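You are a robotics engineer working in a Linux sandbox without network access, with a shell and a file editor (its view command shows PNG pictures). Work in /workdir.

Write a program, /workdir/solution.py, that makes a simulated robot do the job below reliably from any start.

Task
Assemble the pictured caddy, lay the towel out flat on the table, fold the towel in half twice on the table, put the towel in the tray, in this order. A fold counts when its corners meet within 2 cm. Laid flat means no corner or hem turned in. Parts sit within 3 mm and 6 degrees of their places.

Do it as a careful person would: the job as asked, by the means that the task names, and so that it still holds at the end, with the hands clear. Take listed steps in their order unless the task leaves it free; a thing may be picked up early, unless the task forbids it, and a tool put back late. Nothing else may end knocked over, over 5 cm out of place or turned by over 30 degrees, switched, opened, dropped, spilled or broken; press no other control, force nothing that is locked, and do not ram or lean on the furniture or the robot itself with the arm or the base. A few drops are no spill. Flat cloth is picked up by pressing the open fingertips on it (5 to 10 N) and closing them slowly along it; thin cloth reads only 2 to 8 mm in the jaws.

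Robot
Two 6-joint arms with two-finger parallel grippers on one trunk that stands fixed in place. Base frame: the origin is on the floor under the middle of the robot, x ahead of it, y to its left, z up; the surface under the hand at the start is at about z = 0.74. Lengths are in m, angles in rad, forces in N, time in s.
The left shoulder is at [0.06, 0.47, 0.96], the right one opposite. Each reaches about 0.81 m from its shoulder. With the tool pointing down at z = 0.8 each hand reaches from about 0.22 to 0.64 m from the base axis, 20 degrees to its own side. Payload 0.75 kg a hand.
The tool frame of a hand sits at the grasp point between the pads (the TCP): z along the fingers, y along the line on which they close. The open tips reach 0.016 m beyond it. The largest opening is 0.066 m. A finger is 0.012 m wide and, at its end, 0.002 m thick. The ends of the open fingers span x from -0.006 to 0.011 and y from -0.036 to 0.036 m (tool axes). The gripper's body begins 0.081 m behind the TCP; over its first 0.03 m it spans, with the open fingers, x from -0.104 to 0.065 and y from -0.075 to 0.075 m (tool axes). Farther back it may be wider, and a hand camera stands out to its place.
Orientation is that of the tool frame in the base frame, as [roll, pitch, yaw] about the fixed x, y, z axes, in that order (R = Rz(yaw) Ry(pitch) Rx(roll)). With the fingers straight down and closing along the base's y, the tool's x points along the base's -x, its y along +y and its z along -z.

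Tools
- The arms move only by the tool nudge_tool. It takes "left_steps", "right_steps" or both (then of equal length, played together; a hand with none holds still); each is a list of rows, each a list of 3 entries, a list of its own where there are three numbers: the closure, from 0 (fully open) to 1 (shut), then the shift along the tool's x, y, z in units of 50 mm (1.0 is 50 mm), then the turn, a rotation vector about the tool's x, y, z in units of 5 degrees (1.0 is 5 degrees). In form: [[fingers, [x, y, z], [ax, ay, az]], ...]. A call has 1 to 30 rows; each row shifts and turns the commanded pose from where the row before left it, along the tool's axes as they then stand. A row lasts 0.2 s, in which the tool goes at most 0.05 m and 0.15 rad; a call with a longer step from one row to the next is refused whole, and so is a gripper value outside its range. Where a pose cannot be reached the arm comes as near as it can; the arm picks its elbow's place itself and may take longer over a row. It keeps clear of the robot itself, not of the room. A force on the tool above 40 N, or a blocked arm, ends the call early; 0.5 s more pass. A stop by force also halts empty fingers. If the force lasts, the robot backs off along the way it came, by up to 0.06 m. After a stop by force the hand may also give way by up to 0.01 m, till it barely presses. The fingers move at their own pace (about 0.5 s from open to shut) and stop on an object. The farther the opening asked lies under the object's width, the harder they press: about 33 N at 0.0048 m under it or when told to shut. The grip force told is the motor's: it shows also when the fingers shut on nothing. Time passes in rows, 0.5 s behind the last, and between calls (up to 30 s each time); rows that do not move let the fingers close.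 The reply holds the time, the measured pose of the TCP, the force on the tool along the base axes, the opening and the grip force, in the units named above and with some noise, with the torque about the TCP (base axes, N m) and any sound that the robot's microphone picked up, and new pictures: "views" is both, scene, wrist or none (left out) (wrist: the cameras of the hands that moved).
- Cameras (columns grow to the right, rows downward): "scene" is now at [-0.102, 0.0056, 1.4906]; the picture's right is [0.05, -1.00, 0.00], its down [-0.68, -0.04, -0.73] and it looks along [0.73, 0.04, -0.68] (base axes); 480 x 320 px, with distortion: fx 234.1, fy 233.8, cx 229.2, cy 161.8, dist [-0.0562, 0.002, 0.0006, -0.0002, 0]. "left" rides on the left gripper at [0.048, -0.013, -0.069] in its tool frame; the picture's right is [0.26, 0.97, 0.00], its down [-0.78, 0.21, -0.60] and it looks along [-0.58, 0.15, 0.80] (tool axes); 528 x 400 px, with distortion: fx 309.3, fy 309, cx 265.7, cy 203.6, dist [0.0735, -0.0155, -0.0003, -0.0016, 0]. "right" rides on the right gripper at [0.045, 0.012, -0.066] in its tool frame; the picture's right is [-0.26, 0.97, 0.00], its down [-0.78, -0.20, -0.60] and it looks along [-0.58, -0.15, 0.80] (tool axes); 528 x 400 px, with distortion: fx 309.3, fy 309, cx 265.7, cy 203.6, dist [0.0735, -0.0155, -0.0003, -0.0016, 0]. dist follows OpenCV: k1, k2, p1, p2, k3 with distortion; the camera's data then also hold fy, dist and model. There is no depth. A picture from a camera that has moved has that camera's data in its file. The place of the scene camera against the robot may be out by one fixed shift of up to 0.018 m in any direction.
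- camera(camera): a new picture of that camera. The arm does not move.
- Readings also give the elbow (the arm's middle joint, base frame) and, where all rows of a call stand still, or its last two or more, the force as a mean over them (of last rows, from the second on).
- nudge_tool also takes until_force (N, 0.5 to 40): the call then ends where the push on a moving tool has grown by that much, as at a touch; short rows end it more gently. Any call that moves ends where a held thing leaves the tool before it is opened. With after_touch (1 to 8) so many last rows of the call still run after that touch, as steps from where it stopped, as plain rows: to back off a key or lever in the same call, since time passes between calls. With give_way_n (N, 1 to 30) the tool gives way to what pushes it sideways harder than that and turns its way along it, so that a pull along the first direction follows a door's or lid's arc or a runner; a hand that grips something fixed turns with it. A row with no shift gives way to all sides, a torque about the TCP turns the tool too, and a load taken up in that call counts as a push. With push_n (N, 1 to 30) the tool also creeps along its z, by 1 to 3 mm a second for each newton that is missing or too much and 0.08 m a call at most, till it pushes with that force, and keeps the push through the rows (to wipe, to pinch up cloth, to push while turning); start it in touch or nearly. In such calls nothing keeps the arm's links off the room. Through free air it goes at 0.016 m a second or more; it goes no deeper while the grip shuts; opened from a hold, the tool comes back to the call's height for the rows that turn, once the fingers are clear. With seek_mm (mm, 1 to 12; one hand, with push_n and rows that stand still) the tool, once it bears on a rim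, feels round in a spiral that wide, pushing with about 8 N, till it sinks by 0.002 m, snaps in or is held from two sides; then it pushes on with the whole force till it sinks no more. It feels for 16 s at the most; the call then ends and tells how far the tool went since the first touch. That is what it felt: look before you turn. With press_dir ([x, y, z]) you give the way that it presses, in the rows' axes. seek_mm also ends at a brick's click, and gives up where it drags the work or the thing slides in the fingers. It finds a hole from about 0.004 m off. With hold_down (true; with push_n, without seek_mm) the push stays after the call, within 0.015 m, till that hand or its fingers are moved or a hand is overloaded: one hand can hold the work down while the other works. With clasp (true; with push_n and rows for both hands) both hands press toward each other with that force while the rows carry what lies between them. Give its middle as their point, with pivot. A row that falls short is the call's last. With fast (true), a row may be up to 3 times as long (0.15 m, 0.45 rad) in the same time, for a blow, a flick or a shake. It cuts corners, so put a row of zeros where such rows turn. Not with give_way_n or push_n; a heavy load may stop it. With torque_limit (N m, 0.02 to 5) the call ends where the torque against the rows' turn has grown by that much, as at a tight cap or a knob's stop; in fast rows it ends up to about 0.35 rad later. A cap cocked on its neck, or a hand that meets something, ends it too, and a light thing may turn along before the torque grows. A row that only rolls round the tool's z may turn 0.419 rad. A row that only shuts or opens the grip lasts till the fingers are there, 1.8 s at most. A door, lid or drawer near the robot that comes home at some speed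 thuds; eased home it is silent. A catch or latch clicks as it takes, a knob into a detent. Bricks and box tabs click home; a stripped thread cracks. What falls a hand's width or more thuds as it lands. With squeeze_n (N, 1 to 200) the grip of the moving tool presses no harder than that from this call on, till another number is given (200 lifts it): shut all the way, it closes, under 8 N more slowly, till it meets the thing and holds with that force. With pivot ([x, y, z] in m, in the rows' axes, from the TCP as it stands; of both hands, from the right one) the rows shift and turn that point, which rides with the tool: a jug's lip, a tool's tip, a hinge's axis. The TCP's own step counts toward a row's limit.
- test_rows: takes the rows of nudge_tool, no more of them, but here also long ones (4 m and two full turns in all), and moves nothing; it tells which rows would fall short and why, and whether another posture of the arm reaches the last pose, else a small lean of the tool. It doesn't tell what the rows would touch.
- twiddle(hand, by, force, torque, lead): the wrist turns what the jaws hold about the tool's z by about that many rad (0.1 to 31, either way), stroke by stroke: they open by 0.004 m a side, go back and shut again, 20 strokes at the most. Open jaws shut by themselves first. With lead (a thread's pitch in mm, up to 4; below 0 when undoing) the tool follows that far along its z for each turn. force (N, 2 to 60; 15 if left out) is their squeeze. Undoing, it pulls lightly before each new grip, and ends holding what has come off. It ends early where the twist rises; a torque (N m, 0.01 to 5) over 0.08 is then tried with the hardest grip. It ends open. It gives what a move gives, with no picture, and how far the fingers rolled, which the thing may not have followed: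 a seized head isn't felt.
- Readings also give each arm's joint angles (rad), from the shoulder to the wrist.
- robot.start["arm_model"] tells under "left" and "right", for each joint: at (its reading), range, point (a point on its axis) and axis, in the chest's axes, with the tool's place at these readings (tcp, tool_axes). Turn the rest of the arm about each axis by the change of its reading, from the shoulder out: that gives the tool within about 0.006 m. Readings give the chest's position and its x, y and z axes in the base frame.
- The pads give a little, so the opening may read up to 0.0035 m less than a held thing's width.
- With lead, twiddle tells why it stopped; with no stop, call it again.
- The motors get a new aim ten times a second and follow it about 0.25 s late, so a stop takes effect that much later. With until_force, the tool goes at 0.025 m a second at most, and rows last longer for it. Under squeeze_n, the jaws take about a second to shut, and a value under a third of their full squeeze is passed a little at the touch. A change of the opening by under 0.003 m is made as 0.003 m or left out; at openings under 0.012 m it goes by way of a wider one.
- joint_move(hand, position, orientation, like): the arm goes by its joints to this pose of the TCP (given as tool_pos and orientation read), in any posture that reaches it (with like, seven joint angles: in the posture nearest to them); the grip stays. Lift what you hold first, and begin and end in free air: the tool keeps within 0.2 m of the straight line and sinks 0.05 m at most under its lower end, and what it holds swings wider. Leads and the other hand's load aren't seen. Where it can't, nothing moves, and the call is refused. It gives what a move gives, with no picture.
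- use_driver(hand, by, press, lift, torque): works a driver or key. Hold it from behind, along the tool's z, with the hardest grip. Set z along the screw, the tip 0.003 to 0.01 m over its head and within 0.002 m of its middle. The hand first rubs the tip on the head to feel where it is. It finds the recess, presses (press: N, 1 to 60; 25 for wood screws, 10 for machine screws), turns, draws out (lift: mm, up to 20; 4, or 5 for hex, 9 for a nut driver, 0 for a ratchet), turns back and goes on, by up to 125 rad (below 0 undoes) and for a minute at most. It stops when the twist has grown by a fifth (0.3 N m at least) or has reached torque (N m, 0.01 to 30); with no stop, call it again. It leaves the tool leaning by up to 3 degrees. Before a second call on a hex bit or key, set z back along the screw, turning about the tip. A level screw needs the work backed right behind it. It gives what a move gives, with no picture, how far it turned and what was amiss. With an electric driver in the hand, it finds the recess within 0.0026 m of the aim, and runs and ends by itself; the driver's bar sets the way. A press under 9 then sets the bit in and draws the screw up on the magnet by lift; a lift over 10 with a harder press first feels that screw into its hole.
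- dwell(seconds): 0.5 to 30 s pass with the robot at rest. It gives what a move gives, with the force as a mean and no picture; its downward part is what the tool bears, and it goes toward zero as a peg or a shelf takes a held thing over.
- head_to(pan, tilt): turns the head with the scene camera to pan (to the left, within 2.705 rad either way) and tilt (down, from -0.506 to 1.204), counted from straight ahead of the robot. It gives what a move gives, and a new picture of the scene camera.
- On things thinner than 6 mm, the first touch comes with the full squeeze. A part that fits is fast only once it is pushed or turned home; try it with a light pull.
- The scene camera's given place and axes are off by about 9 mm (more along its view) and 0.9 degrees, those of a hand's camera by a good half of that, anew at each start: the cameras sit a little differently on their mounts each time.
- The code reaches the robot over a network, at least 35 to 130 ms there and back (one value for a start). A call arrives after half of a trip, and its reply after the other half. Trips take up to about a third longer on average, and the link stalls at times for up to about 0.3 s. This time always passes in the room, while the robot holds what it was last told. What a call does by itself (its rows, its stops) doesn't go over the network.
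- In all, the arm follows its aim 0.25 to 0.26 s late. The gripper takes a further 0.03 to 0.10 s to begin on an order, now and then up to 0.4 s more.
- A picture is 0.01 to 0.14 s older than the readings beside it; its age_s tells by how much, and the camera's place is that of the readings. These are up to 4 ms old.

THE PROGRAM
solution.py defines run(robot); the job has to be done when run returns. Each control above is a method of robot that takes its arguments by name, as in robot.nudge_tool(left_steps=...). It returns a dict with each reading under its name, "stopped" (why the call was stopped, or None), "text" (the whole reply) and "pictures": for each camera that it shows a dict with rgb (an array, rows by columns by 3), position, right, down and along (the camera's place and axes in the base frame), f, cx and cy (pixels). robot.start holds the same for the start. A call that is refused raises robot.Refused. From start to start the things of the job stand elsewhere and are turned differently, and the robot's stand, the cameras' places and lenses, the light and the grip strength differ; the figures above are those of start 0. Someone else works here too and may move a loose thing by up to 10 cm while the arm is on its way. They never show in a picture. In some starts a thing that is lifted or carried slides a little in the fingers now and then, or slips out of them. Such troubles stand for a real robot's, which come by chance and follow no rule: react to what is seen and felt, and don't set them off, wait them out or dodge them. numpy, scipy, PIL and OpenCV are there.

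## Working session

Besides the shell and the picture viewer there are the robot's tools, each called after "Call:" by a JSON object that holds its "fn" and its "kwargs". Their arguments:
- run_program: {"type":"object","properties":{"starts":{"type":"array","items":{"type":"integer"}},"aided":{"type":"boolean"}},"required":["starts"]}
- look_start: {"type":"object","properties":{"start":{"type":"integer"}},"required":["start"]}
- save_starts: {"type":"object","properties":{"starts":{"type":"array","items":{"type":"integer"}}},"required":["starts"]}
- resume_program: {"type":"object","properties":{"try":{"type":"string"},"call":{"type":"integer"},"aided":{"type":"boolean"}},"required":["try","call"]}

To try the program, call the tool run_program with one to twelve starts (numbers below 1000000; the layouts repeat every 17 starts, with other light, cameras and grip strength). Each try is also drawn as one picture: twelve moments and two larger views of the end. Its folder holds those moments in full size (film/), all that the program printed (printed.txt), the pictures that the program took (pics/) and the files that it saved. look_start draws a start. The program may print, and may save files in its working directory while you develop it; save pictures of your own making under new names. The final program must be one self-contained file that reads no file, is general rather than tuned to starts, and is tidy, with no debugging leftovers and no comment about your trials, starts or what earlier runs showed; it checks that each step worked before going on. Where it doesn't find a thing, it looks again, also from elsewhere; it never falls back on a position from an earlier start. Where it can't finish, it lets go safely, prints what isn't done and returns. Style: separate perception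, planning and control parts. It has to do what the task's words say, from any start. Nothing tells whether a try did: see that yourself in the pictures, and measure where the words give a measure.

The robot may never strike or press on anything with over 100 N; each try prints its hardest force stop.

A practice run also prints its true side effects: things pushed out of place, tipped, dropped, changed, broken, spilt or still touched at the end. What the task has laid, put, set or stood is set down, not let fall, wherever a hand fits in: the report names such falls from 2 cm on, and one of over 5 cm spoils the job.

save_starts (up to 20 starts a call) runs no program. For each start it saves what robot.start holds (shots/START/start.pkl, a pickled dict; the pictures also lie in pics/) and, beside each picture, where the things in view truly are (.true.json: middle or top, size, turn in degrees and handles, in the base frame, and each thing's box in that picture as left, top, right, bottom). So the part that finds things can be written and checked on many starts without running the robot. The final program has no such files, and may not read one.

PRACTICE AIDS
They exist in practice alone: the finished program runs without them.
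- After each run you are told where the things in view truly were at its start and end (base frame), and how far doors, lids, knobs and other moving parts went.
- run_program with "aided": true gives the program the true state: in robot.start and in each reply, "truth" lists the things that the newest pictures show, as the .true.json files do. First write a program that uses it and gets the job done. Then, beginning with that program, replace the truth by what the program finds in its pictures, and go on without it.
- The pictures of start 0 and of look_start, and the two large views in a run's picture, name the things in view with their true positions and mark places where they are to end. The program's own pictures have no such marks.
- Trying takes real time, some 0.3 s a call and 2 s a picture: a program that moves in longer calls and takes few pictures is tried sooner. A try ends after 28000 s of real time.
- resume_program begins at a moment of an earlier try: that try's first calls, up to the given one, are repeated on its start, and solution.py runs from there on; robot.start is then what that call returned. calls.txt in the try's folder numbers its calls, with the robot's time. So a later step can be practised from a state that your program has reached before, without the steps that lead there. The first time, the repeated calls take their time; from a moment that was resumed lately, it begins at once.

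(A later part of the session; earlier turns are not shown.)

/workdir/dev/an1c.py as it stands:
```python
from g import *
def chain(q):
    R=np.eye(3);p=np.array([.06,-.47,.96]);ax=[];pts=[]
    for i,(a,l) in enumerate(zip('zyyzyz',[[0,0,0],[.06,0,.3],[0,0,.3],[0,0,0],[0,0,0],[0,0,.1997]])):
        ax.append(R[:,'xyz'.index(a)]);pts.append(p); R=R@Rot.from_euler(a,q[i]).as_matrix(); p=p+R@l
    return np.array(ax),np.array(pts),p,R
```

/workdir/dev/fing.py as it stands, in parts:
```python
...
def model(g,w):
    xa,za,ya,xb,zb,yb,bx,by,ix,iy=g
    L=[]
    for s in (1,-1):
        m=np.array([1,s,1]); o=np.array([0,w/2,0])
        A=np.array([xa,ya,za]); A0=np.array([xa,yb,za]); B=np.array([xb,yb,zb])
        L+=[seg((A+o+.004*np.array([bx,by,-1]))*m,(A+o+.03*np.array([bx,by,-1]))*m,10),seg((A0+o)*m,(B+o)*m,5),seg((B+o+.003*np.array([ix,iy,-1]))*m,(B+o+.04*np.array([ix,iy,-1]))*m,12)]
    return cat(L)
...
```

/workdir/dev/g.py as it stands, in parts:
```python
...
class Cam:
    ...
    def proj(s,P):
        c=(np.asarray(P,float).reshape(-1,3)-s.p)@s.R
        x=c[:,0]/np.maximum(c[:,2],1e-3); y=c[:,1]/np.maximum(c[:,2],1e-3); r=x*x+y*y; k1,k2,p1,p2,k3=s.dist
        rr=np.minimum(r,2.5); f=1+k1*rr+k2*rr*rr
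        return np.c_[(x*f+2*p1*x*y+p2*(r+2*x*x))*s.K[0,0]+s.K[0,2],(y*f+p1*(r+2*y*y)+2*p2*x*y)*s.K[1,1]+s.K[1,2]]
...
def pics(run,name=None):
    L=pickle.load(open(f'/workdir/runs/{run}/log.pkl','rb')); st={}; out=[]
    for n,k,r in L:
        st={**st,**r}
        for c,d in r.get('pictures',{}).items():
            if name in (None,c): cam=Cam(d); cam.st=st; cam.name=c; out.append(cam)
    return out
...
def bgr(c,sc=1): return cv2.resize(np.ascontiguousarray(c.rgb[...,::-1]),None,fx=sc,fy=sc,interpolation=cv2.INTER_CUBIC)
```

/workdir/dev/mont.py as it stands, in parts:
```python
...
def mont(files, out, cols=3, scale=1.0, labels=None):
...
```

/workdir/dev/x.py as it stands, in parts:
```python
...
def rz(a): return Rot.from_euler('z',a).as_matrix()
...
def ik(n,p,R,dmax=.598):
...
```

```bash
cd /workdir/dev; cat fing.py; cat an3.py; cat last.py mont.py; python3 -c "
import pickle
d=pickle.load(open('/workdir/shots/0/start.pkl','rb'))
for k,v in d.items():
    if k!='pictures': print(k, str(v)[:2500])
print({k:{kk:(vv if kk!='rgb' else vv.shape) for kk,vv in v.items()} for k,v in d['pictures'].items()})
"; ls /workdir/shots/0; cat /workdir/shots/0/pics/*scene.true.json | head -c 4000
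```

```text
from fit0 import *
np.set_printoptions(precision=1,suppress=True,linewidth=200)
# finger polyline (for +y finger, y relative to pad): back edge end, A, A2, B, inner edge end
def model(g,w):
    xa,za,ya,xb,zb,yb,bx,by,ix,iy=g
    L=[]
    for s in (1,-1):
        m=np.array([1,s,1]); o=np.array([0,w/2,0])
        A=np.array([xa,ya,za]); A0=np.array([xa,yb,za]); B=np.array([xb,yb,zb])
        L+=[seg((A+o+.004*np.array([bx,by,-1]))*m,(A+o+.03*np.array([bx,by,-1]))*m,10),seg((A0+o)*m,(B+o)*m,5),seg((B+o+.003*np.array([ix,iy,-1]))*m,(B+o+.04*np.array([ix,iy,-1]))*m,12)]
    return cat(L)
def toolcam(c,h):
    R=Rot.from_euler('xyz',c.st[h+'_orientation']).as_matrix(); p=np.array(c.st[h+'_tool_pos'])
    t=Cam(c.d); t.p=R.T@(c.p-p); t.R=R.T@c.R; return t
def contour(c):
    v=c.rgb.max(2).astype(np.float32); bg=np.median(v[20:90,150:380])
    m=(cv2.GaussianBlur(v,(0,0),.7)<.55*bg).astype(np.uint8); m[:60]=0
    cs,_=cv2.findContours(m,cv2.RETR_EXTERNAL,cv2.CHAIN_APPROX_NONE)
    return np.vstack([k[:,0] for k in cs if len(k)>300]).astype(float)
if __name__=='__main__':
  from scipy.spatial import cKDTree
  G=[]
  for run in ('007_start0','007_start8','007_start10','007_start18'):
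    for h in ('left','right'):
        cs=pics(run,h); G.append([(toolcam(c,h),c.st[h+'_grip_width'],contour(c),feat(c.rgb)) for c in (cs[1],cs[2],cs[3])])
  g=np.array([.006,.016,.002,-.006,.016,0,.15,.35,-.15,0]); X=np.zeros((len(G),6))
  def shift(t,x): c=Cam(t.d); c.p=t.p+x[3:]; c.R=Rot.from_rotvec(x[:3]).as_matrix()@t.R; return c
  # init from tip tops
  for j,gr in enumerate(G):
    t,w,C,F=gr[0]; tips=t.proj([[.006,s*(w/2+.001),.016] for s in (1,-1)]); obs=[]
    for u in tips:
        k=C[np.linalg.norm(C-u,axis=1)<45]; d=np.array([np.sign(265-u[0])*.6,-1]); obs.append(k[(k@d).argmax()])
    X[j,3:]=least_squares(lambda x:(shift(t,np.r_[0,0,0,x]).proj([[.006,s*(w/2+.001),.016] for s in (1,-1)])-obs).ravel(),np.zeros(3),x_scale=.001).x
  for it in range(12):
    cor=[]
    for gr,x in zip(G,X):
        for t,w,C,F in gr:
            P,T=model(g,w); c=shift(t,x); uv=c.proj(P); tg=c.proj(P+T*1e-3)-uv; tg/=np.linalg.norm(tg,axis=1)[:,None]; n=np.c_[-tg[:,1],tg[:,0]]
            if it<7: q=C[cKDTree(C).query(uv)[1]]
            else: q=uv+search(F,uv,n,3)[0][:,None]*n
            cor.append((q,n))
    def f(v):
        g=v[:10]; X=v[10:].reshape(-1,6); o=[]; k=0
        for gr,x in zip(G,X):
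            for t,w,C,F in gr:
                q,n=cor[k]; k+=1; o.append(((shift(t,x).proj(model(g,w)[0])-q)*n).sum(1))
        return np.concatenate(o+[(X/[.006,.006,.006,.004,.004,.006]).ravel(),[(g[1]+g[4]-.032)/.0001,(g[0]+g[3])/.0001]])
    r=least_squares(f,np.r_[g,X.ravel()],loss='soft_l1',x_scale=.001,max_nfev=6); g=r.x[:10]; X=r.x[10:].reshape(-1,6)
  print((g*1000),np.median(abs(r.fun)),np.percentile(abs(r.fun),90))
  for gr,x in zip(G,X): print(np.degrees(x[:3]),x[3:]*1000,gr[0][0].p*1000,gr[0][0].R[:,2].round(2).tolist(),gr[0][0].K[0,0],[k[1] for k in gr])
  pickle.dump((g,X),open('fing.pkl','wb'))
  ims=[]
  for gr,x in list(zip(G,X))[:3]:
    for t,w,C,F in gr[::2]:
        im=bgr(t,2)
        for u in shift(t,x).proj(model(g,w)[0]): cv2.circle(im,tuple(np.round((u*2+.5)*16).astype(int)),22,(0,255,0),-1,cv2.LINE_AA,4)
        ims.append(im[160:660,150:900])
  mont(ims,'../view/a.png',3,.8)
from g import *
from x import ik
from an1c import chain
np.set_printoptions(precision=2,suppress=True,linewidth=200)
rows=[]
for run in ('007_start0','007_start8','007_start10','007_start18','003_start0'):
    L=pickle.load(open(f'../runs/{run}/log.pkl','rb')); prev=np.array(L[0][2]['right_joint angles']); R_=[]
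    for n,k,r in L[1:]:
        if 'right_joint angles' not in r: continue
        q=np.array(r['right_joint angles'])
        if n=='joint_move' and k['hand']=='right':
            qc=ik('right',k['position'],Rot.from_euler('xyz',k['orientation']).as_matrix(),.605)
            qm=q[[0,1,3,4,5,6]]
            if qc is not None and abs(qc-qm).max()<.2:
                ax,pts,pp,RR=chain(qm); com=[(pts[2]+pts[1])/2,(pts[2]+pts[3])/2,pts[3]+RR[:,2]*.08]; ms=[.8,.9,.8]
                tau=np.array([sum(m*np.cross(cm-pts[i],[0,0,-9.8])@ax[i] for m,cm,first in zip(ms,com,(1,3,5)) if i<=first) for i in range(6)])
                R_.append((qm-qc,qm-prev[[0,1,3,4,5,6]],tau,np.linalg.norm(pp-r['right_tool_pos'])))
        prev=q
    E,D,T=[np.array([r[i] for r in R_]) for i in range(3)]
    print(run,len(E),'fk err',max(r[3] for r in R_))
    for j in range(6):
        k=abs(D[:,j])>.04; A=np.c_[np.sign(D[k,j]),T[k,j]]; 
        if k.sum()<5: continue
        c=np.linalg.lstsq(A,E[k,j],rcond=1e-6)[0]; print('  j',j,'fric,sag mrad',c*1000,'rms',(np.std(A@c-E[k,j])*1000).round(1),end=';')
    print()
import sys,glob,os
from g import *
run=sys.argv[1] if len(sys.argv)>1 and sys.argv[1]!='-' else sorted(os.listdir('/workdir/runs'))[-1]
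if not os.path.isdir('/workdir/runs/'+run): run=os.path.basename(glob.glob(f'/workdir/runs/{run}*')[0])
fs=[f for f in sorted(glob.glob(f'/workdir/runs/{run}/pics/*.png')) if not os.path.basename(f).startswith('000')]
cols=int(sys.argv[2]) if len(sys.argv)>2 else 4; sc=float(sys.argv[3]) if len(sys.argv)>3 else .8
if len(sys.argv)>4: fs=eval('fs'+sys.argv[4])
mont(fs,'/workdir/view/a.png',cols,sc); print(run,len(fs))
import sys, cv2, numpy as np, os
def mont(files, out, cols=3, scale=1.0, labels=None):
    ims=[cv2.imread(f) if isinstance(f,str) else f for f in files]
    H=max(i.shape[0] for i in ims); W=max(i.shape[1] for i in ims)
    o=[]
    for k,(f,im) in enumerate(zip(files,ims)):
        c=np.zeros((H,W,3),np.uint8); c[:im.shape[0],:im.shape[1]]=im if im.ndim==3 else im[...,None]
        c=cv2.resize(c,None,fx=scale,fy=scale,interpolation=cv2.INTER_CUBIC if scale>1 else cv2.INTER_AREA)
        lab=labels[k] if labels else (os.path.basename(f)[:-4] if isinstance(f,str) else str(k))
        cv2.putText(c,lab,(3,14),0,0.5,(255,0,255),1); o.append(c)
    while len(o)%cols: o.append(np.zeros_like(o[0]))
    cv2.imwrite(out,np.vstack([np.hstack(o[i:i+cols]) for i in range(0,len(o),cols)]))
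if __name__=='__main__':
    mont(sys.argv[4:],sys.argv[1],int(sys.argv[2]),float(sys.argv[3]))
stopped None
text t: 0.0
left_tool_pos: [0.2865, 0.0445, 1.0382]
left_orientation: [3.128, -0.007, 3.14]
left_ft_force: [-0.2, 0.8, -0.4]
left_torque: [0.01, -0.01, 0.0]
left_grip_width: 0.0659
left_gripper_force: 0.2
left_joint angles: [1.082, 0.463, 0.0, 0.988, 0.002, 1.707, 1.079]
left_elbow: [0.1481, 0.305, 1.2019]
right_tool_pos: [0.3486, -0.231, 1.0852]
right_orientation: [-3.134, -0.008, -3.14]
right_ft_force: [0.4, 0.1, 0.3]
right_torque: [-0.04, -0.04, -0.01]
right_grip_width: 0.0659
right_gripper_force: 0.0
right_joint angles: [0.691, 0.063, 0.0, 1.41, 0.0, 1.681, 0.689]
right_elbow: [0.1209, -0.4201, 1.2559]
chest position: [-0.0, 0.0002, 0.96]
chest axes: [[1.0, 0.0004, 0.0], [-0.0004, 1.0, 0.0], [0.0, 0.0, 1.0]]
head pan, tilt: [0.054, 0.754]
t 0.0
left_tool_pos [0.2865, 0.0445, 1.0382]
left_orientation [3.128, -0.007, 3.14]
left_ft_force [-0.2, 0.8, -0.4]
left_torque [0.01, -0.01, 0.0]
left_grip_width 0.0659
left_gripper_force 0.2
left_joint angles [1.082, 0.463, 0.0, 0.988, 0.002, 1.707, 1.079]
left_elbow [0.1481, 0.305, 1.2019]
right_tool_pos [0.3486, -0.231, 1.0852]
right_orientation [-3.134, -0.008, -3.14]
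right_ft_force [0.4, 0.1, 0.3]
right_torque [-0.04, -0.04, -0.01]
right_grip_width 0.0659
right_gripper_force 0.0
right_joint angles [0.691, 0.063, 0.0, 1.41, 0.0, 1.681, 0.689]
right_elbow [0.1209, -0.4201, 1.2559]
chest position [-0.0, 0.0002, 0.96]
chest axes [[1.0, 0.0004, 0.0], [-0.0004, 1.0, 0.0], [0.0, 0.0, 1.0]]
head pan, tilt [0.054, 0.754]
arm_model {'left': {'at': [1.08123, 0.46321, 0.0, 0.98716, 0.00122, 1.70658, 1.07914], 'range': [[-3.05433, 3.05433], [-1.81514, 1.22173], [0.0, 0.0], [0.03491, 3.10669], [-3.05433, 3.05433], [-1.8326, 2.19911], [-3.05433, 3.05433]], 'point': [[0.06, 0.47, -0.048], [0.06, 0.47, 0.0], [0.06, 0.47, 0.0], [0.1481, 0.3047, 0.2418], [0.2414, 0.1294, 0.2658], [0.2881, 0.0418, 0.2778], [0.2872, 0.0432, 0.1731]], 'axis': [[0.0, 0.0, -1.0], [0.8826, 0.4702, 0.0], [0.0, 0.0, 0.0], [0.8826, 0.4702, 0.0], [-0.4668, 0.8762, -0.1201], [0.8826, 0.47, -0.0013], [0.0084, -0.0131, 0.9999]], 'slides': [False, False, False, False, False, False, False], 'tcp': [0.2865, 0.0444, 0.0781], 'tool_axes': [[-1.0, 0.0015, 0.0076], [0.0016, 0.9999, 0.0131], [-0.0076, 0.0131, -0.9999]]}, 'right': {'at': [0.6915, 0.06336, 0.0, 1.40953, 0.00052, 1.68145, 0.68871], 'range': [[-3.05433, 3.05433], [-1.81514, 1.22173], [0.0, 0.0], [0.03491, 3.10669], [-3.05433, 3.05433], [-1.8326, 2.19911], [-3.05433, 3.05433]], 'point': [[0.06, -0.47, -0.0481], [0.06, -0.47, 0.0], [0.06, -0.47, 0.0], [0.1204, -0.42, 0.2956], [0.2737, -0.2931, 0.3152], [0.3504, -0.2296, 0.3249], [0.3493, -0.2304, 0.2202]], 'axis': [[0.0, 0.0, 1.0], [-0.6377, 0.7703, 0.0], [0.0, 0.0, 0.0], [-0.6377, 0.7703, 0.0], [0.7666, 0.6346, 0.0977], [-0.6377, 0.7703, 0.0006], [-0.0102, -0.0077, -0.9999]], 'slides': [False, False, False, False, False, False, False], 'tcp': [0.3484, -0.2311, 0.1252], 'tool_axes':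 [[-1.0, -0.002, 0.0094], [-0.002, 1.0, -0.0077], [-0.0094, -0.0077, -0.9999]]}}
{'scene': {'position': array([-0.102 ,  0.0056,  1.4906]), 'right': array([ 0.0539, -0.9985,  0.    ]), 'down': array([-0.683 , -0.0369, -0.7295]), 'along': array([ 0.7285,  0.0393, -0.684 ]), 'f': 234.1, 'cx': 229.2, 'cy': 161.8, 'fy': 233.8, 'dist': array([-0.0562,  0.002 ,  0.0006, -0.0002,  0.    ]), 'model': 'radial', 'age_s': 0.034, 'rgb': (320, 480, 3)}, 'right': {'position': array([ 0.3038, -0.2175,  1.1513]), 'right': array([ 0.2527,  0.9674, -0.0096]), 'down': array([ 0.7817, -0.1983,  0.5913]), 'along': array([ 0.5701, -0.157 , -0.8064]), 'f': 309.3, 'cx': 265.7, 'cy': 203.6, 'fy': 309.0, 'dist': array([ 0.0735, -0.0155, -0.0003, -0.0016,  0.    ]), 'model': 'radial', 'age_s': 0.029, 'rgb': (400, 528, 3)}, 'left': {'position': array([0.2391, 0.0299, 1.108 ]), 'right': array([-0.2557,  0.9667,  0.0142]), 'down': array([0.7799, 0.1975, 0.594 ]), 'along': array([ 0.5714,  0.163 , -0.8044]), 'f': 309.3, 'cx': 265.7, 'cy': 203.6, 'fy': 309.0, 'dist': array([ 0.0735, -0.0155, -0.0003, -0.0016,  0.    ]), 'model': 'radial', 'age_s': 0.022, 'rgb': (400, 528, 3)}}
pics
start.pkl
{"time_s": 0.0, "things": [{"name": "sink caddy", "centre": [0.32, -0.445, 0.751], "size": [0.164, 0.076, 0.022], "yaw": -92.0, "tilt": 0, "foot_top_z": [0.74, 0.762], "box": [340, 224, 394, 250]}, {"name": "soap grid", "centre": [0.445, -0.431, 0.758], "size": [0.08, 0.056, 0.02], "yaw": -84.0, "tilt": 0, "foot_top_z": [0.748, 0.768], "box": [338, 199, 366, 214]}, {"name": "brush cup", "centre": [0.457, -0.567, 0.773], "size": [0.052, 0.052, 0.05], "yaw": 96.0, "tilt": 0, "foot_top_z": [0.748, 0.798], "box": [377, 193, 397, 211]}, {"name": "olive soap", "centre": [0.575, -0.41, 0.76], "size": [0.068, 0.044, 0.024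], "yaw": -93.0, "tilt": 0, "foot_top_z": [0.748, 0.772], "box": [328, 175, 347, 186]}, {"name": "pot brush", "centre": [0.642, -0.639, 0.756], "size": [0.038, 0.038, 0.084], "yaw": 52.0, "tilt": 96, "foot_top_z": [0.729, 0.784], "box": [374, 166, 391, 177]}, {"name": "towel", "centre": [0.507, 0.237, 0.761], "corners": [[0.476, 0.389, 0.766], [0.433, 0.115, 0.752], [0.549, 0.145, 0.741], [0.538, 0.428, 0.75]], "top_z": 0.818, "own_corners": [[0.552, 0.225, 0.741], [0.433, 0.115, 0.752], [0.53, 0.194, 0.797], [0.53, 0.418, 0.741]], "lies_open": 0.25, "box": [138, 169, 210, 207]}, {"name": "table", "top": [0.645, -0.41, 0.74], "size": [1.77, 0.78], "yaw": 90.0}, {"name": "towel tray", "top": [0.474, -0.194, 0.744], "size": [0.234, 0.304], "yaw": -96.0}, {"name": "tray", "centre": [0.474, -0.194, 0.754], "size": [0.24, 0.31, 0.028], "yaw": -96.0, "tilt": 0, "foot_top_z": [0.74, 0.768], "box": [255, 166, 326, 239]}, {"name": "yellow soap board", "centre": [0.496, -0.469, 0.744], "size": [0.19, 0.18, 0.008], "yaw": -84.0, "tilt": 0, "foot_top_z": [0.74, 0.748], "box": [326, 180, 390, 219]}]}
```

View /workdir/start0/pics/000_scene.png

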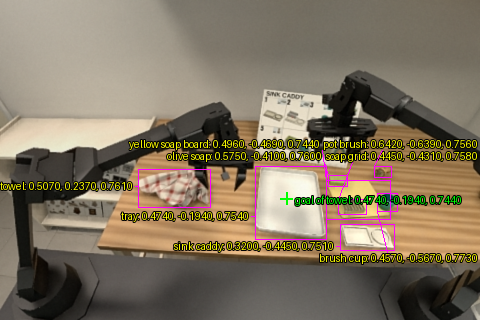

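```bash
cd /workdir; ls runs/005_start0/pics runs/006_start0/pics runs/003_start0/pics | tr '\n' ' '; cd dev; python3 last.py 006_start0 4 0.7
```

```text
runs/003_start0/pics: 000_left.json 000_left.png 000_right.json 000_right.png 000_scene.json 000_scene.png 049_right.json 049_right.png 052_right.json 052_right.png 054_right.json 054_right.png 056_right.json 056_right.png 059_right.json 059_right.png 061_right.json 061_right.png 064_right.json 064_right.png 066_right.json 066_right.png 068_right.json 068_right.png 071_right.json 071_right.png 073_right.json 073_right.png 075_right.json 075_right.png 078_right.json 078_right.png 080_right.json 080_right.png 082_right.json 082_right.png 085_right.json 085_right.png 087_right.json 087_right.png 089_right.json 089_right.png 092_right.json 092_right.png 094_right.json 094_right.png 097_right.json 097_right.png 099_right.json 099_right.png 101_right.json 101_right.png 104_right.json 104_right.png 106_right.json 106_right.png 108_right.json 108_right.png 111_right.json 111_right.png 113_right.json 113_right.png 122_right.json 122_right.png 129_right.json 129_right.png 136_right.json 136_right.png  runs/005_start0/pics: 000_left.json 000_left.png 000_right.json 000_right.png 000_scene.json 000_scene.png 001_scene.json 001_scene.png 002_scene.json 002_scene.png 005_left.json 005_left.png 013_left.json 013_left.png 015_left.json 015_left.png 016_scene.json 016_scene.png 018_scene.json 018_scene.png 020_scene.json 020_scene.png 022_right.json 022_right.png 024_scene.json 024_scene.png 027_scene.json 027_scene.png 030_scene.json 030_scene.png 031_left.json 031_left.png  runs/006_start0/pics: 000_left.json 000_left.png 000_right.json 000_right.png 000_scene.json 000_scene.png 001_scene.json 001_scene.png 002_scene.json 002_scene.png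 009_left.json 009_left.png 012_scene.json 012_scene.png 015_scene.json 015_scene.png 017_right.json 017_right.png 024_right.json 024_right.png 026_scene.json 026_scene.png 028_scene.json 028_scene.png 030_scene.json 030_scene.png 034_scene.json 034_scene.png 035_left.json 035_left.png 006_start0 12
```

View /workdir/view/a.png

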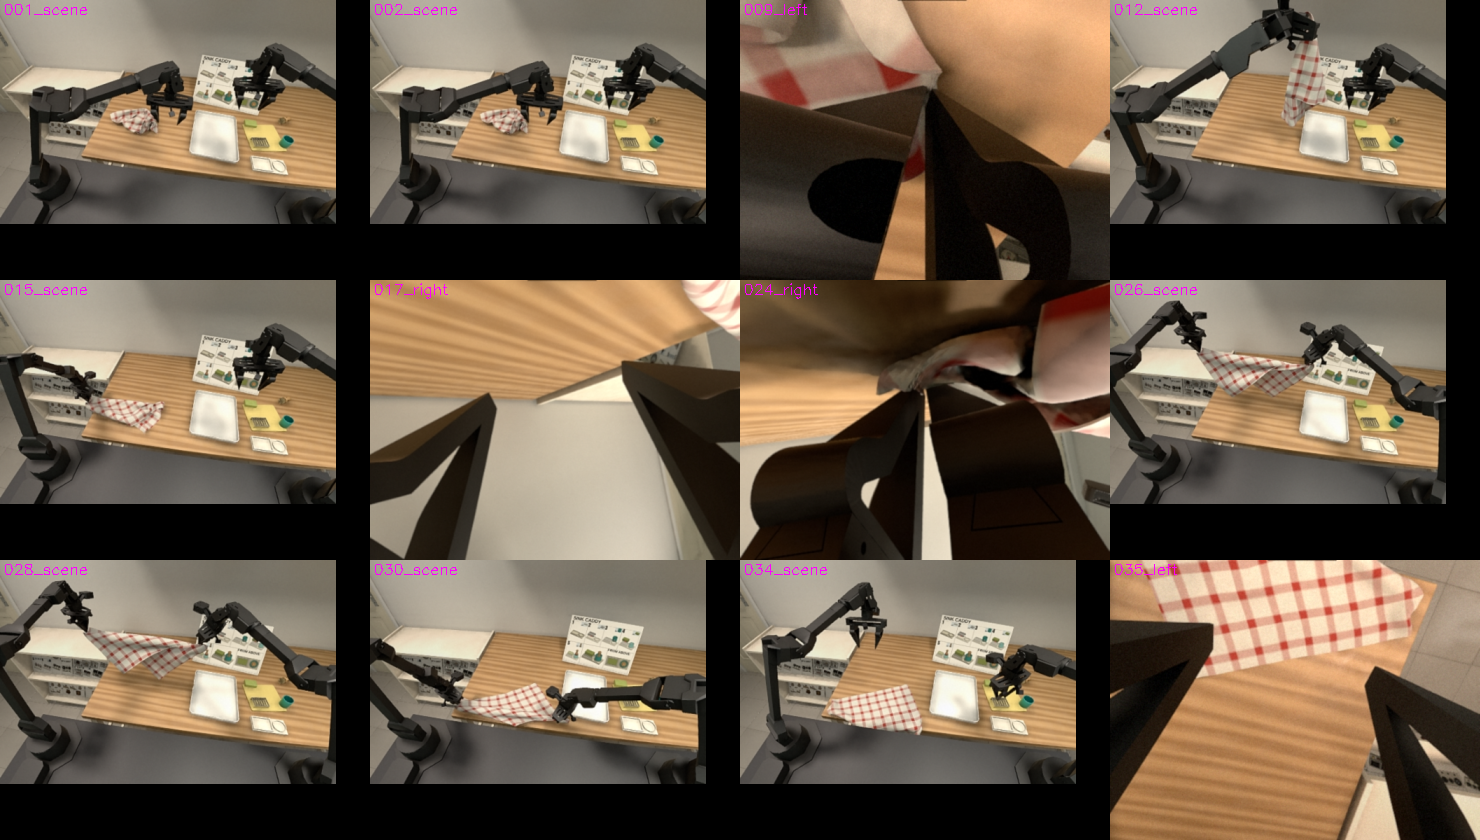

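```bash
cd /workdir/dev; cat > t.py <<'E'
from g import *
ims=[]
for run in ('007_start0','007_start8','007_start10','007_start18'):
    P=pics(run,'right'); T={t['name']:t for c in P for t in c.st['truth']}; ctr=np.array(T['tray']['centre'])
    sc=[np.linalg.norm(c.proj(ctr)[0]-[264,90]) for c in P]
    for i in np.argsort(sc)[:1]: ims.append(bgr(P[i]))
P=pics('006_start0','left'); ims.append(bgr(P[-1])); ims.append(bgr(pics('005_start0','left')[1]))
mont(ims,'../view/a.png',3,1.1)
import pickle
print('lay near_x left_y | tray x y yaw | towel x y | caddy x y yaw')
for i in range(17):
    import glob
    T={t['name']:t for t in json.load(open(glob.glob(f'../shots/{i}/pics/*scene.true.json')[0]))['things']}
    tb=T['table']['top']; tr=T['tray']; a=np.radians(tr['yaw'])
    C=np.array([[sx*.12,sy*.155] for sx in(1,-1) for sy in(1,-1)])@rz(a)[:2,:2].T+tr['centre'][:2]
    C=C[np.argsort(-C[:,1])[:2]]; C=C[np.argsort(C[:,0])]
    print(i,round(tb[0]-.405,3),round(tb[1]+.9,2),'|',tr['centre'][:2],tr['yaw'],C.round(2).tolist(),'|',T['towel']['centre'][:2],'|',T['sink caddy']['centre'][:2],T['sink caddy']['yaw'])
E
python3 t.py
```

```text
lay near_x left_y | tray x y yaw | towel x y | caddy x y yaw
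0 0.24 0.49 | [0.474, -0.194] -96.0 [[0.33, -0.06], [0.64, -0.09]] | [0.507, 0.237] | [0.32, -0.445] -92.0
1 0.29 0.54 | [0.542, -0.145] -77.0 [[0.36, -0.06], [0.67, 0.01]] | [0.515, 0.301] | [0.382, -0.482] 73.0
2 0.24 0.49 | [0.425, -0.187] -89.0 [[0.27, -0.07], [0.58, -0.06]] | [0.513, 0.254] | [0.326, -0.555] 109.0
3 0.24 0.59 | [0.469, -0.088] -106.0 [[0.35, 0.07], [0.65, -0.02]] | [0.513, 0.357] | [0.319, -0.424] -62.0
4 0.24 0.59 | [0.431, -0.082] -83.0 [[0.26, 0.02], [0.57, 0.06]] | [0.501, 0.383] | [0.333, -0.363] 102.0Traceback (most recent call last):
  File "/workdir/dev/t.py", line 14, in <module>
    tb=T['table']['top']; tr=T['tray']; a=np.radians(tr['yaw'])
                             ~^^^^^^^^
KeyError: 'tray'
```

View /workdir/view/a.png

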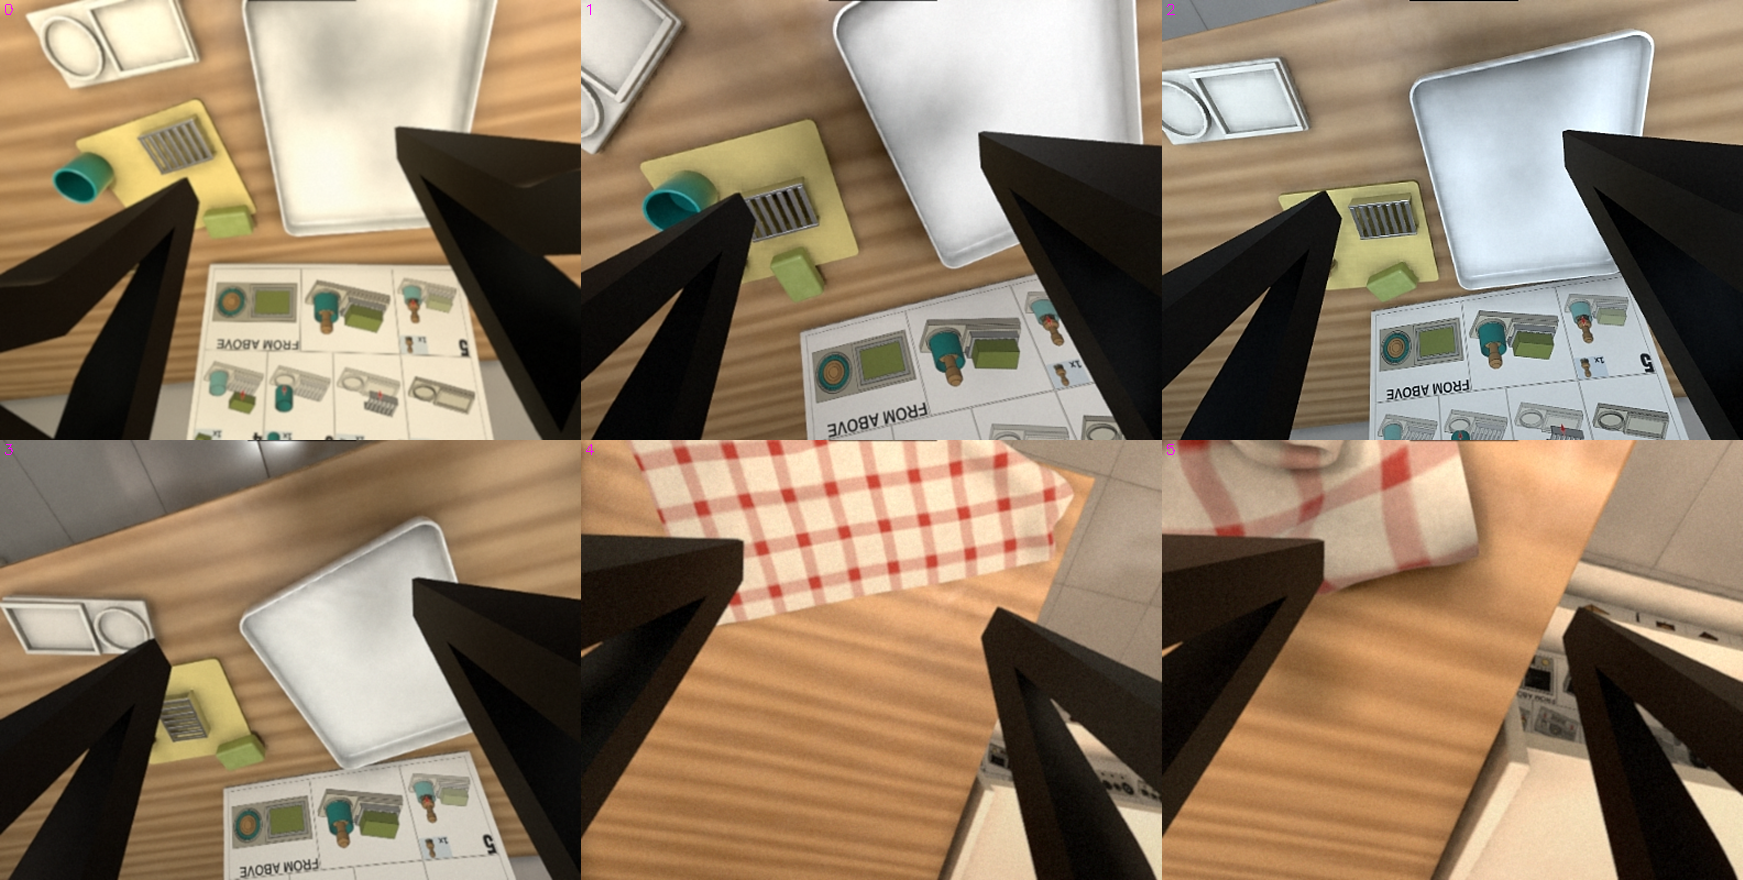

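```bash
cd /workdir/dev; cat > an4.py <<'E'
from g import *
from x import ik
from an1c import chain
np.set_printoptions(precision=2,suppress=True,linewidth=200)
for run in ('007_start0','007_start8','007_start10','007_start18','003_start0'):
    L=pickle.load(open(f'../runs/{run}/log.pkl','rb')); prev=np.array(L[0][2]['right_joint angles']); R_=[]
    for n,k,r in L[1:]:
        if 'right_joint angles' not in r: continue
        q=np.array(r['right_joint angles'])
        if n=='joint_move' and k['hand']=='right':
            qc=ik('right',k['position'],Rot.from_euler('xyz',k['orientation']).as_matrix(),.605)
            qm=ik('right',r['right_tool_pos'],Rot.from_euler('xyz',r['right_orientation']).as_matrix(),.606)
            if qc is not None and qm is not None and abs(qc-qm).max()<.2:
                ax,pts,pp,RR=chain(qm); com=[(pts[2]+pts[1])/2,(pts[2]+pts[3])/2,pts[3]+RR[:,2]*.08]; ms=[.8,.9,.8]
                tau=np.array([sum(m*np.cross(cm-pts[i],[0,0,-9.8])@ax[i] for m,cm,first in zip(ms,com,(1,3,5)) if i<=first) for i in range(6)])
                te=np.cross(ax,pp-pts)@r['right_ft_force']+ax@r['right_torque']
                R_.append((qm-qc,qm-prev[[0,1,3,4,5,6]],tau,te))
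        prev=q
    E,D,T,TE=[np.array([r[i] for r in R_]) for i in range(4)]
    print(run,len(E))
    for j in range(6):
        A=np.c_[TE[:,j],T[:,j]]; c=np.linalg.lstsq(A,E[:,j],rcond=1e-6)[0]
        k=abs(D[:,j])>.04
        print('  j',j,'compl,sag mrad/Nm',c*1000,'rms',(np.std(A@c-E[:,j])*1000).round(1),'fric Nm',np.median(TE[k,j]*np.sign(D[k,j])).round(2) if k.any() else None)
E
python3 an4.py; python3 -c "
import pickle;print(pickle.load(open('fing.pkl','rb')))"
```

```text
007_start0 31
  j 0 compl,sag mrad/Nm [1.15 0.  ] rms 3.4 fric Nm -0.13
  j 1 compl,sag mrad/Nm [-3.45  3.17] rms 16.0 fric Nm 0.5
  j 2 compl,sag mrad/Nm [2.6  1.47] rms 4.0 fric Nm -3.55
  j 3 compl,sag mrad/Nm [-2.3  24.73] rms 3.0 fric Nm 0.14
  j 4 compl,sag mrad/Nm [-0.63 17.43] rms 4.9 fric Nm 1.66
  j 5 compl,sag mrad/Nm [41.97 -0.  ] rms 5.1 fric Nm -0.02
007_start8 31
  j 0 compl,sag mrad/Nm [3. 0.] rms 3.7 fric Nm -0.2
  j 1 compl,sag mrad/Nm [2.35 2.59] rms 16.6 fric Nm 0.23
  j 2 compl,sag mrad/Nm [2.43 1.7 ] rms 3.0 fric Nm -3.05
  j 3 compl,sag mrad/Nm [ 2.49 20.42] rms 3.4 fric Nm 0.13
  j 4 compl,sag mrad/Nm [-1.5  10.29] rms 4.1 fric Nm 1.42
  j 5 compl,sag mrad/Nm [54.78  0.  ] rms 4.9 fric Nm -0.02
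007_start10 31
  j 0 compl,sag mrad/Nm [1.78 0.  ] rms 3.4 fric Nm -0.22
  j 1 compl,sag mrad/Nm [2.15 2.6 ] rms 19.1 fric Nm 0.28
  j 2 compl,sag mrad/Nm [2.4  1.69] rms 2.4 fric Nm -3.78
  j 3 compl,sag mrad/Nm [-3.94 35.91] rms 3.6 fric Nm 0.08
  j 4 compl,sag mrad/Nm [-0.97 11.86] rms 3.6 fric Nm 1.94
  j 5 compl,sag mrad/Nm [62.58  0.  ] rms 4.6 fric Nm -0.02
007_start18 31
  j 0 compl,sag mrad/Nm [1.05 0.  ] rms 3.4 fric Nm 0.05
  j 1 compl,sag mrad/Nm [-3.44  3.1 ] rms 16.6 fric Nm 0.51
  j 2 compl,sag mrad/Nm [2.34 1.62] rms 2.4 fric Nm -3.79
  j 3 compl,sag mrad/Nm [ 4.05 23.05] rms 3.8 fric Nm 0.1
  j 4 compl,sag mrad/Nm [-0.72 13.17] rms 3.9 fric Nm 1.79
  j 5 compl,sag mrad/Nm [50.77  0.  ] rms 4.7 fric Nm -0.01
003_start0 30
  j 0 compl,sag mrad/Nm [6.21 0.  ] rms 3.7 fric Nm -0.18
  j 1 compl,sag mrad/Nm [-5.98  2.83] rms 13.7 fric Nm 0.41
  j 2 compl,sag mrad/Nm [2.55 1.51] rms 3.7 fric Nm -3.75
  j 3 compl,sag mrad/Nm [-0.89 38.14] rms 3.6 fric Nm -0.02
  j 4 compl,sag mrad/Nm [-0.61 30.24] rms 4.5 fric Nm 1.5
  j 5 compl,sag mrad/Nm [57.41  0.  ] rms 6.1 fric Nm -0.0
(array([ 4.42767290e-03,  1.59078697e-02,  2.97448395e-04, -6.96111178e-03,
        1.61004696e-02,  8.17077547e-04,  2.17541928e-01,  3.82039783e-01,
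       -2.01210779e-01,  3.75466532e-02]), array([[ 0.0077792 ,  0.00376495, -0.00110191, -0.0107518 ,  0.00428998,
         0.00040609],
       [-0.01081717,  0.00323095, -0.00959945,  0.00267716, -0.00094205,
        -0.01886977],
       [ 0.01112524, -0.00314642, -0.00069723, -0.0034136 ,  0.00331322,
        -0.00497159],
       [-0.01988402,  0.00411035,  0.0053956 , -0.00401898,  0.00187776,
        -0.00067886],
       [ 0.02343678, -0.00921189,  0.00617819, -0.00422335,  0.00496165,
        -0.00781366],
       [-0.01780181,  0.00456279,  0.00462097, -0.00348214,  0.0007125 ,
        -0.00223319],
       [ 0.00207232, -0.00122422,  0.01502623, -0.00420327,  0.0039061 ,
         0.00843527],
       [-0.0148095 , -0.00105593, -0.00826747, -0.00572458,  0.00015048,
         0.00585995]]))
```

```bash
mkdir -p /workdir/src; cd /workdir/src; cat > 00_head.py <<'E'
"""Assemble the sink caddy, lay the towel flat, fold it twice and put it in the tray.

The program has five parts: geometry, perception, planning, control and the task itself.
All poses are 4 x 4 matrices in the base frame; lengths are in m, angles in rad.
"""
import itertools

import cv2
import numpy as np
from scipy.spatial.transform import Rotation

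TABLE = 0.74        # height of the table top
FINGER_TIP = 0.016  # from the TCP to the ends of the fingers
OPENING = 0.066     # largest opening of a gripper
UP = np.array([0.0, 0.0, 1.0])


class Failure(Exception):
    """A step of the job did not work."""
E
cat > 10_geometry.py <<'E'
# ======================================================================================
# Geometry: poses and the kinematics of the arms
# ======================================================================================

def unit(vector):
    vector = np.asarray(vector, float)
    return vector / np.maximum(np.linalg.norm(vector, axis=-1, keepdims=True), 1e-12)


def length(vector):
    return float(np.linalg.norm(vector))


def wrap(angle, period=2 * np.pi):
    return (angle + period / 2) % period - period / 2


def heading(angle):
    return np.array([np.cos(angle), np.sin(angle), 0.0])


def bearing(vector):
    return float(np.arctan2(vector[1], vector[0]))


def point(xy, z):
    return np.array([xy[0], xy[1], z], float)


def rot_y(angle):
    c, s = np.cos(angle), np.sin(angle)
    return np.array([[c, 0, s], [0, 1, 0], [-s, 0, c]])


def rot_z(angle):
    c, s = np.cos(angle), np.sin(angle)
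    return np.array([[c, -s, 0], [s, c, 0], [0, 0, 1]])


def turn(vector):
    return cv2.Rodrigues(np.array(vector, float))[0]


def turn_vector(rotation):
    return cv2.Rodrigues(np.ascontiguousarray(rotation))[0].ravel()


def pose(rotation=np.eye(3), position=(0, 0, 0)):
    matrix = np.eye(4)
    matrix[:3, :3], matrix[:3, 3] = rotation, position
    return matrix


def small_pose(values):
    """The pose for a rotation vector followed by a shift."""
    return pose(turn(values[:3]), values[3:])


def inverse(frame):
    return pose(frame[:3, :3].T, -frame[:3, :3].T @ frame[:3, 3])


def apply(frame, points):
    return np.asarray(points, float) @ frame[:3, :3].T + frame[:3, 3]


def shifted(frame, shift):
    return pose(frame[:3, :3], frame[:3, 3] + shift)


def separation(a, b):
    """Distance and angle between two poses."""
    return length(a[:3, 3] - b[:3, 3]), length(turn_vector(a[:3, :3].T @ b[:3, :3]))


def blend(a, b, share):
    rotation = a[:3, :3] @ turn(share * turn_vector(a[:3, :3].T @ b[:3, :3]))
    return pose(rotation, a[:3, 3] + share * (b[:3, 3] - a[:3, 3]))


def pointing_down(yaw, lean=0.0, toward=0.0):
    """Tool rotation with the fingers down, closing across the heading `yaw`; the fingers are
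    then tipped by `lean` to point toward the heading `toward`."""
    return turn(lean * heading(toward - np.pi / 2)) @ rot_z(yaw) @ np.diag([-1.0, 1.0, -1.0])


UPPER_ARM = np.array([0.06, 0.0, 0.3])
FOREARM = 0.3
WRIST_TO_TCP = 0.1997
JOINT_LOW = np.array([-3.0, -1.78, 0.06, -2.95, -1.78, -2.98])
JOINT_HIGH = np.array([3.0, 1.19, 3.07, 2.95, 2.16, 2.98])
FULL_STRETCH = 0.602  # longest distance from shoulder to wrist that is used


def links(joints):
    """Rotations of the upper arm, forearm and tool; places of the elbow, wrist and TCP."""
    upper = rot_z(joints[0]) @ rot_y(joints[1])
    fore = upper @ rot_y(joints[2])
    tool = fore @ rot_z(joints[3]) @ rot_y(joints[4]) @ rot_z(joints[5])
    elbow = upper @ UPPER_ARM
    wrist = elbow + FOREARM * fore[:, 2]
    return (upper, fore, tool), (elbow, wrist, wrist + WRIST_TO_TCP * tool[:, 2])


def forward(joints):
    """The tool's pose, seen from the shoulder."""
    rotations, places = links(joints)
    return pose(rotations[2], places[2])


def backward(tool, near=None, stretch=FULL_STRETCH):
    """Joint angles for a tool pose seen from the shoulder, or None if it is too far."""
    wrist = tool[:3, 3] - WRIST_TO_TCP * tool[:3, 2]
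    span, upper = length(wrist), length(UPPER_ARM)
    if not 0.12 < span < stretch:
        return None
    waist, slope = bearing(wrist), np.arccos(wrist[2] / span)
    shoulder = (slope - np.arccos((upper**2 + span**2 - FOREARM**2) / (2 * upper * span))
                - np.arctan2(UPPER_ARM[0], UPPER_ARM[2]))
    fore = slope + np.arccos((FOREARM**2 + span**2 - upper**2) / (2 * FOREARM * span))
    m = (rot_z(waist) @ rot_y(fore)).T @ tool[:3, :3]
    joints = np.array([waist, shoulder, fore - shoulder, np.arctan2(m[1, 2], m[0, 2]),
                       np.arccos(np.clip(m[2, 2], -1, 1)), np.arctan2(m[2, 1], -m[2, 0])])
    if near is None:
        return joints
    flipped = joints * [1, 1, 1, 1, -1, 1] + [0, 0, 0, np.pi, 0, np.pi]
    return near + min((wrap(q - near) for q in (joints, flipped)), key=length)


def joint_axes(joints):
    """Each joint's axis and a point on it, seen from the shoulder."""
    (upper, fore, tool), (elbow, wrist, _) = links(joints)
    axes = [UP, upper[:, 1], upper[:, 1], fore[:, 2], (fore @ rot_z(joints[3]))[:, 1], tool[:, 2]]
    return np.array(axes), np.array([np.zeros(3), np.zeros(3), elbow, wrist, wrist, wrist])


class Unknown:
    """Some numbers that are estimated from pictures, expected within `spread` of zero."""

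    def __init__(self, *spread):
        self.spread = np.array(spread, float)
        self.value = np.zeros(len(spread))


class ArmModel:
    """Where an arm's tool and camera truly are for given readings of its joints."""

    def __init__(self, side):
        self.shoulder = pose(position=(0.06, 0.47 if side == "left" else -0.47, 0.96))
        self.offsets = Unknown(0.01, 0.04, 0.04, 0.08, 0.05, 0.05)
        self.stand = Unknown(0.02, 0.02, 0.02, 0.006, 0.006, 0.012)
        self.mount = Unknown(0.01, 0.01, 0.008, 0.006, 0.006, 0.012)
        self.unknowns = [self.offsets, self.stand, self.mount]

    def base(self):
        return self.shoulder @ small_pose(self.stand.value)

    def tool(self, joints):
        return self.base() @ forward(joints + self.offsets.value)

    def solve(self, tool, near=None):
        """Joint readings that bring the tool to this pose, or None if there are none."""
        offsets = self.offsets.value
        joints = backward(inverse(self.base()) @ tool, None if near is None else near + offsets)
        if joints is None:
            return None
        joints = joints - offsets
        usable = ((joints > JOINT_LOW) & (joints < JOINT_HIGH)).all()
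        return joints if usable and length(links(joints)[1][1]) < FULL_STRETCH else None
E
cat > 20_fit.py <<'E'
# ======================================================================================
# Perception: pictures, and fitting shapes of known size to their edges
# ======================================================================================

def tones(rgb, blur=0.8):
    """Per pixel: two log colour ratios, which hardly change with the light, and log brightness."""
    logs = np.log(cv2.GaussianBlur(rgb.astype(np.float32), (0, 0), blur) + 8)
    return np.dstack([logs[..., 0] - logs[..., 1], logs[..., 1] - logs[..., 2], logs.mean(2)])


def sample(image, pixels):
    pixels = np.asarray(pixels, np.float32)
    return cv2.remap(image, pixels[..., 0], pixels[..., 1], cv2.INTER_LINEAR,
                     borderMode=cv2.BORDER_REPLICATE)


def lookup(mask, pixels, outside=False):
    """The values of a mask at the pixels nearest to the given ones."""
    column, row = np.moveaxis(np.clip(np.round(pixels), -1, 9999).astype(int), -1, 0)
    inside = (column >= 0) & (row >= 0) & (column < mask.shape[1]) & (row < mask.shape[0])
    return np.where(inside, mask[row * inside, column * inside], outside)


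def disc(radius):
    return cv2.getStructuringElement(cv2.MORPH_ELLIPSE, (2 * radius + 1, 2 * radius + 1))


def grown(mask, radius):
    return cv2.dilate(mask.astype(np.uint8), disc(radius)) > 0


def shrunk(mask, radius):
    return cv2.erode(mask.astype(np.uint8), disc(radius)) > 0


def fill_hull(image, pixels, value=1):
    hull = cv2.convexHull(np.round(np.clip(pixels, -4000, 4000)).astype(np.int32))
    cv2.fillConvexPoly(image, hull, value)


class Camera:
    """A camera's lens, its colour cast and the error of its mount."""

    def __init__(self, picture, model=None):
        self.model = model
        self.mount = model.mount if model else Unknown(0.02, 0.02, 0.02, 0.012, 0.012, 0.018)
        self.focal = np.array([picture["f"], picture["fy"]])
        self.centre = np.array([picture["cx"], picture["cy"]])
        self.distortion = np.array(picture["dist"], float)
        self.wood = np.zeros(3, np.float32)
        self.wood = wood_tone(View(self, picture))

    def project(self, local):
        x, y = np.moveaxis(local[..., :2] / np.maximum(local[..., 2:], 1e-3), -1, 0)
        k1, k2, p1, p2, _ = self.distortion
        r2 = np.minimum(x * x + y * y, 2.5)
        gain = 1 + k1 * r2 + k2 * r2 * r2
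        bent = [x * gain + 2 * p1 * x * y + p2 * (r2 + 2 * x * x),
                y * gain + 2 * p2 * x * y + p1 * (r2 + 2 * y * y)]
        return np.stack(bent, -1) * self.focal + self.centre

    def rays(self, pixels):
        plain = (np.asarray(pixels, float).reshape(-1, 1, 2) - self.centre) / self.focal
        flat = cv2.undistortPoints(plain, np.eye(3), self.distortion).reshape(-1, 2)
        return unit(np.c_[flat, np.ones(len(flat))])


def stated_pose(picture):
    """The camera's pose as the robot reports it."""
    u, _, v = np.linalg.svd(np.column_stack([picture[k] for k in ("right", "down", "along")]))
    return pose(u @ v, picture["position"])


def finger_outline(width, side):
    """Points in the tool frame whose hull holds the end of one finger."""
    tips = np.array([[0.009, 0.0, 0.0], [0.009, 0.002, 0.0], [-0.003, 0.0, 0.0]])
    runs = np.array([[0.22, 0.0, -1.0], [0.22, 0.38, -1.0], [-0.2, 0.0, -1.0]])
    points = np.vstack([tips + runs * back for back in (0.0, 0.02, 0.04, 0.06)])
    return (points + [0.0, width / 2, FINGER_TIP]) * [1, side, 1]


class View:
    """One picture. Its pose follows the calibration of the camera that took it."""

    def __init__(self, camera, picture, joints=None, width=None):
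        self.camera, self.joints, self.width = camera, joints, width
        self.rgb = picture["rgb"]
        self.stated = stated_pose(picture)
        if joints is not None:
            self.stated = inverse(camera.model.shoulder @ forward(joints)) @ self.stated
        self.tones = tones(self.rgb) - camera.wood
        self.clear = self.unhidden()

    def tool(self):
        return np.eye(4) if self.joints is None else self.camera.model.tool(self.joints)

    def pose(self):
        return self.tool() @ self.stated @ small_pose(self.camera.mount.value)

    def eye(self):
        return self.pose()[:3, 3]

    def project(self, points):
        """Pixels of points in the base frame; those behind the camera land far outside."""
        local = apply(inverse(self.pose()), points)
        return np.where(local[..., 2:] > 0.005, self.camera.project(local), -1e4)

    def rays(self, pixels):
        return self.camera.rays(pixels) @ self.pose()[:3, :3].T

    def on_level(self, pixels, z):
        rays, eye = self.rays(pixels), self.eye()
        return eye + rays * ((z - eye[2]) / np.minimum(rays[:, 2:], -1e-6))

    def unhidden(self):
        """Mask of the pixels that show neither the black arms nor this hand's fingers."""
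        value = cv2.GaussianBlur(self.rgb.max(2), (0, 0), 1.0)
        dark = (value < 0.27 * np.percentile(value, 90)) & (self.tones[..., 0] > -0.5)
        hidden = grown(shrunk(dark, 2 if self.joints is None else 5), 2 if self.joints is None else 5)
        hidden = hidden.astype(np.uint8)
        if self.joints is not None:
            for side in (1, -1):
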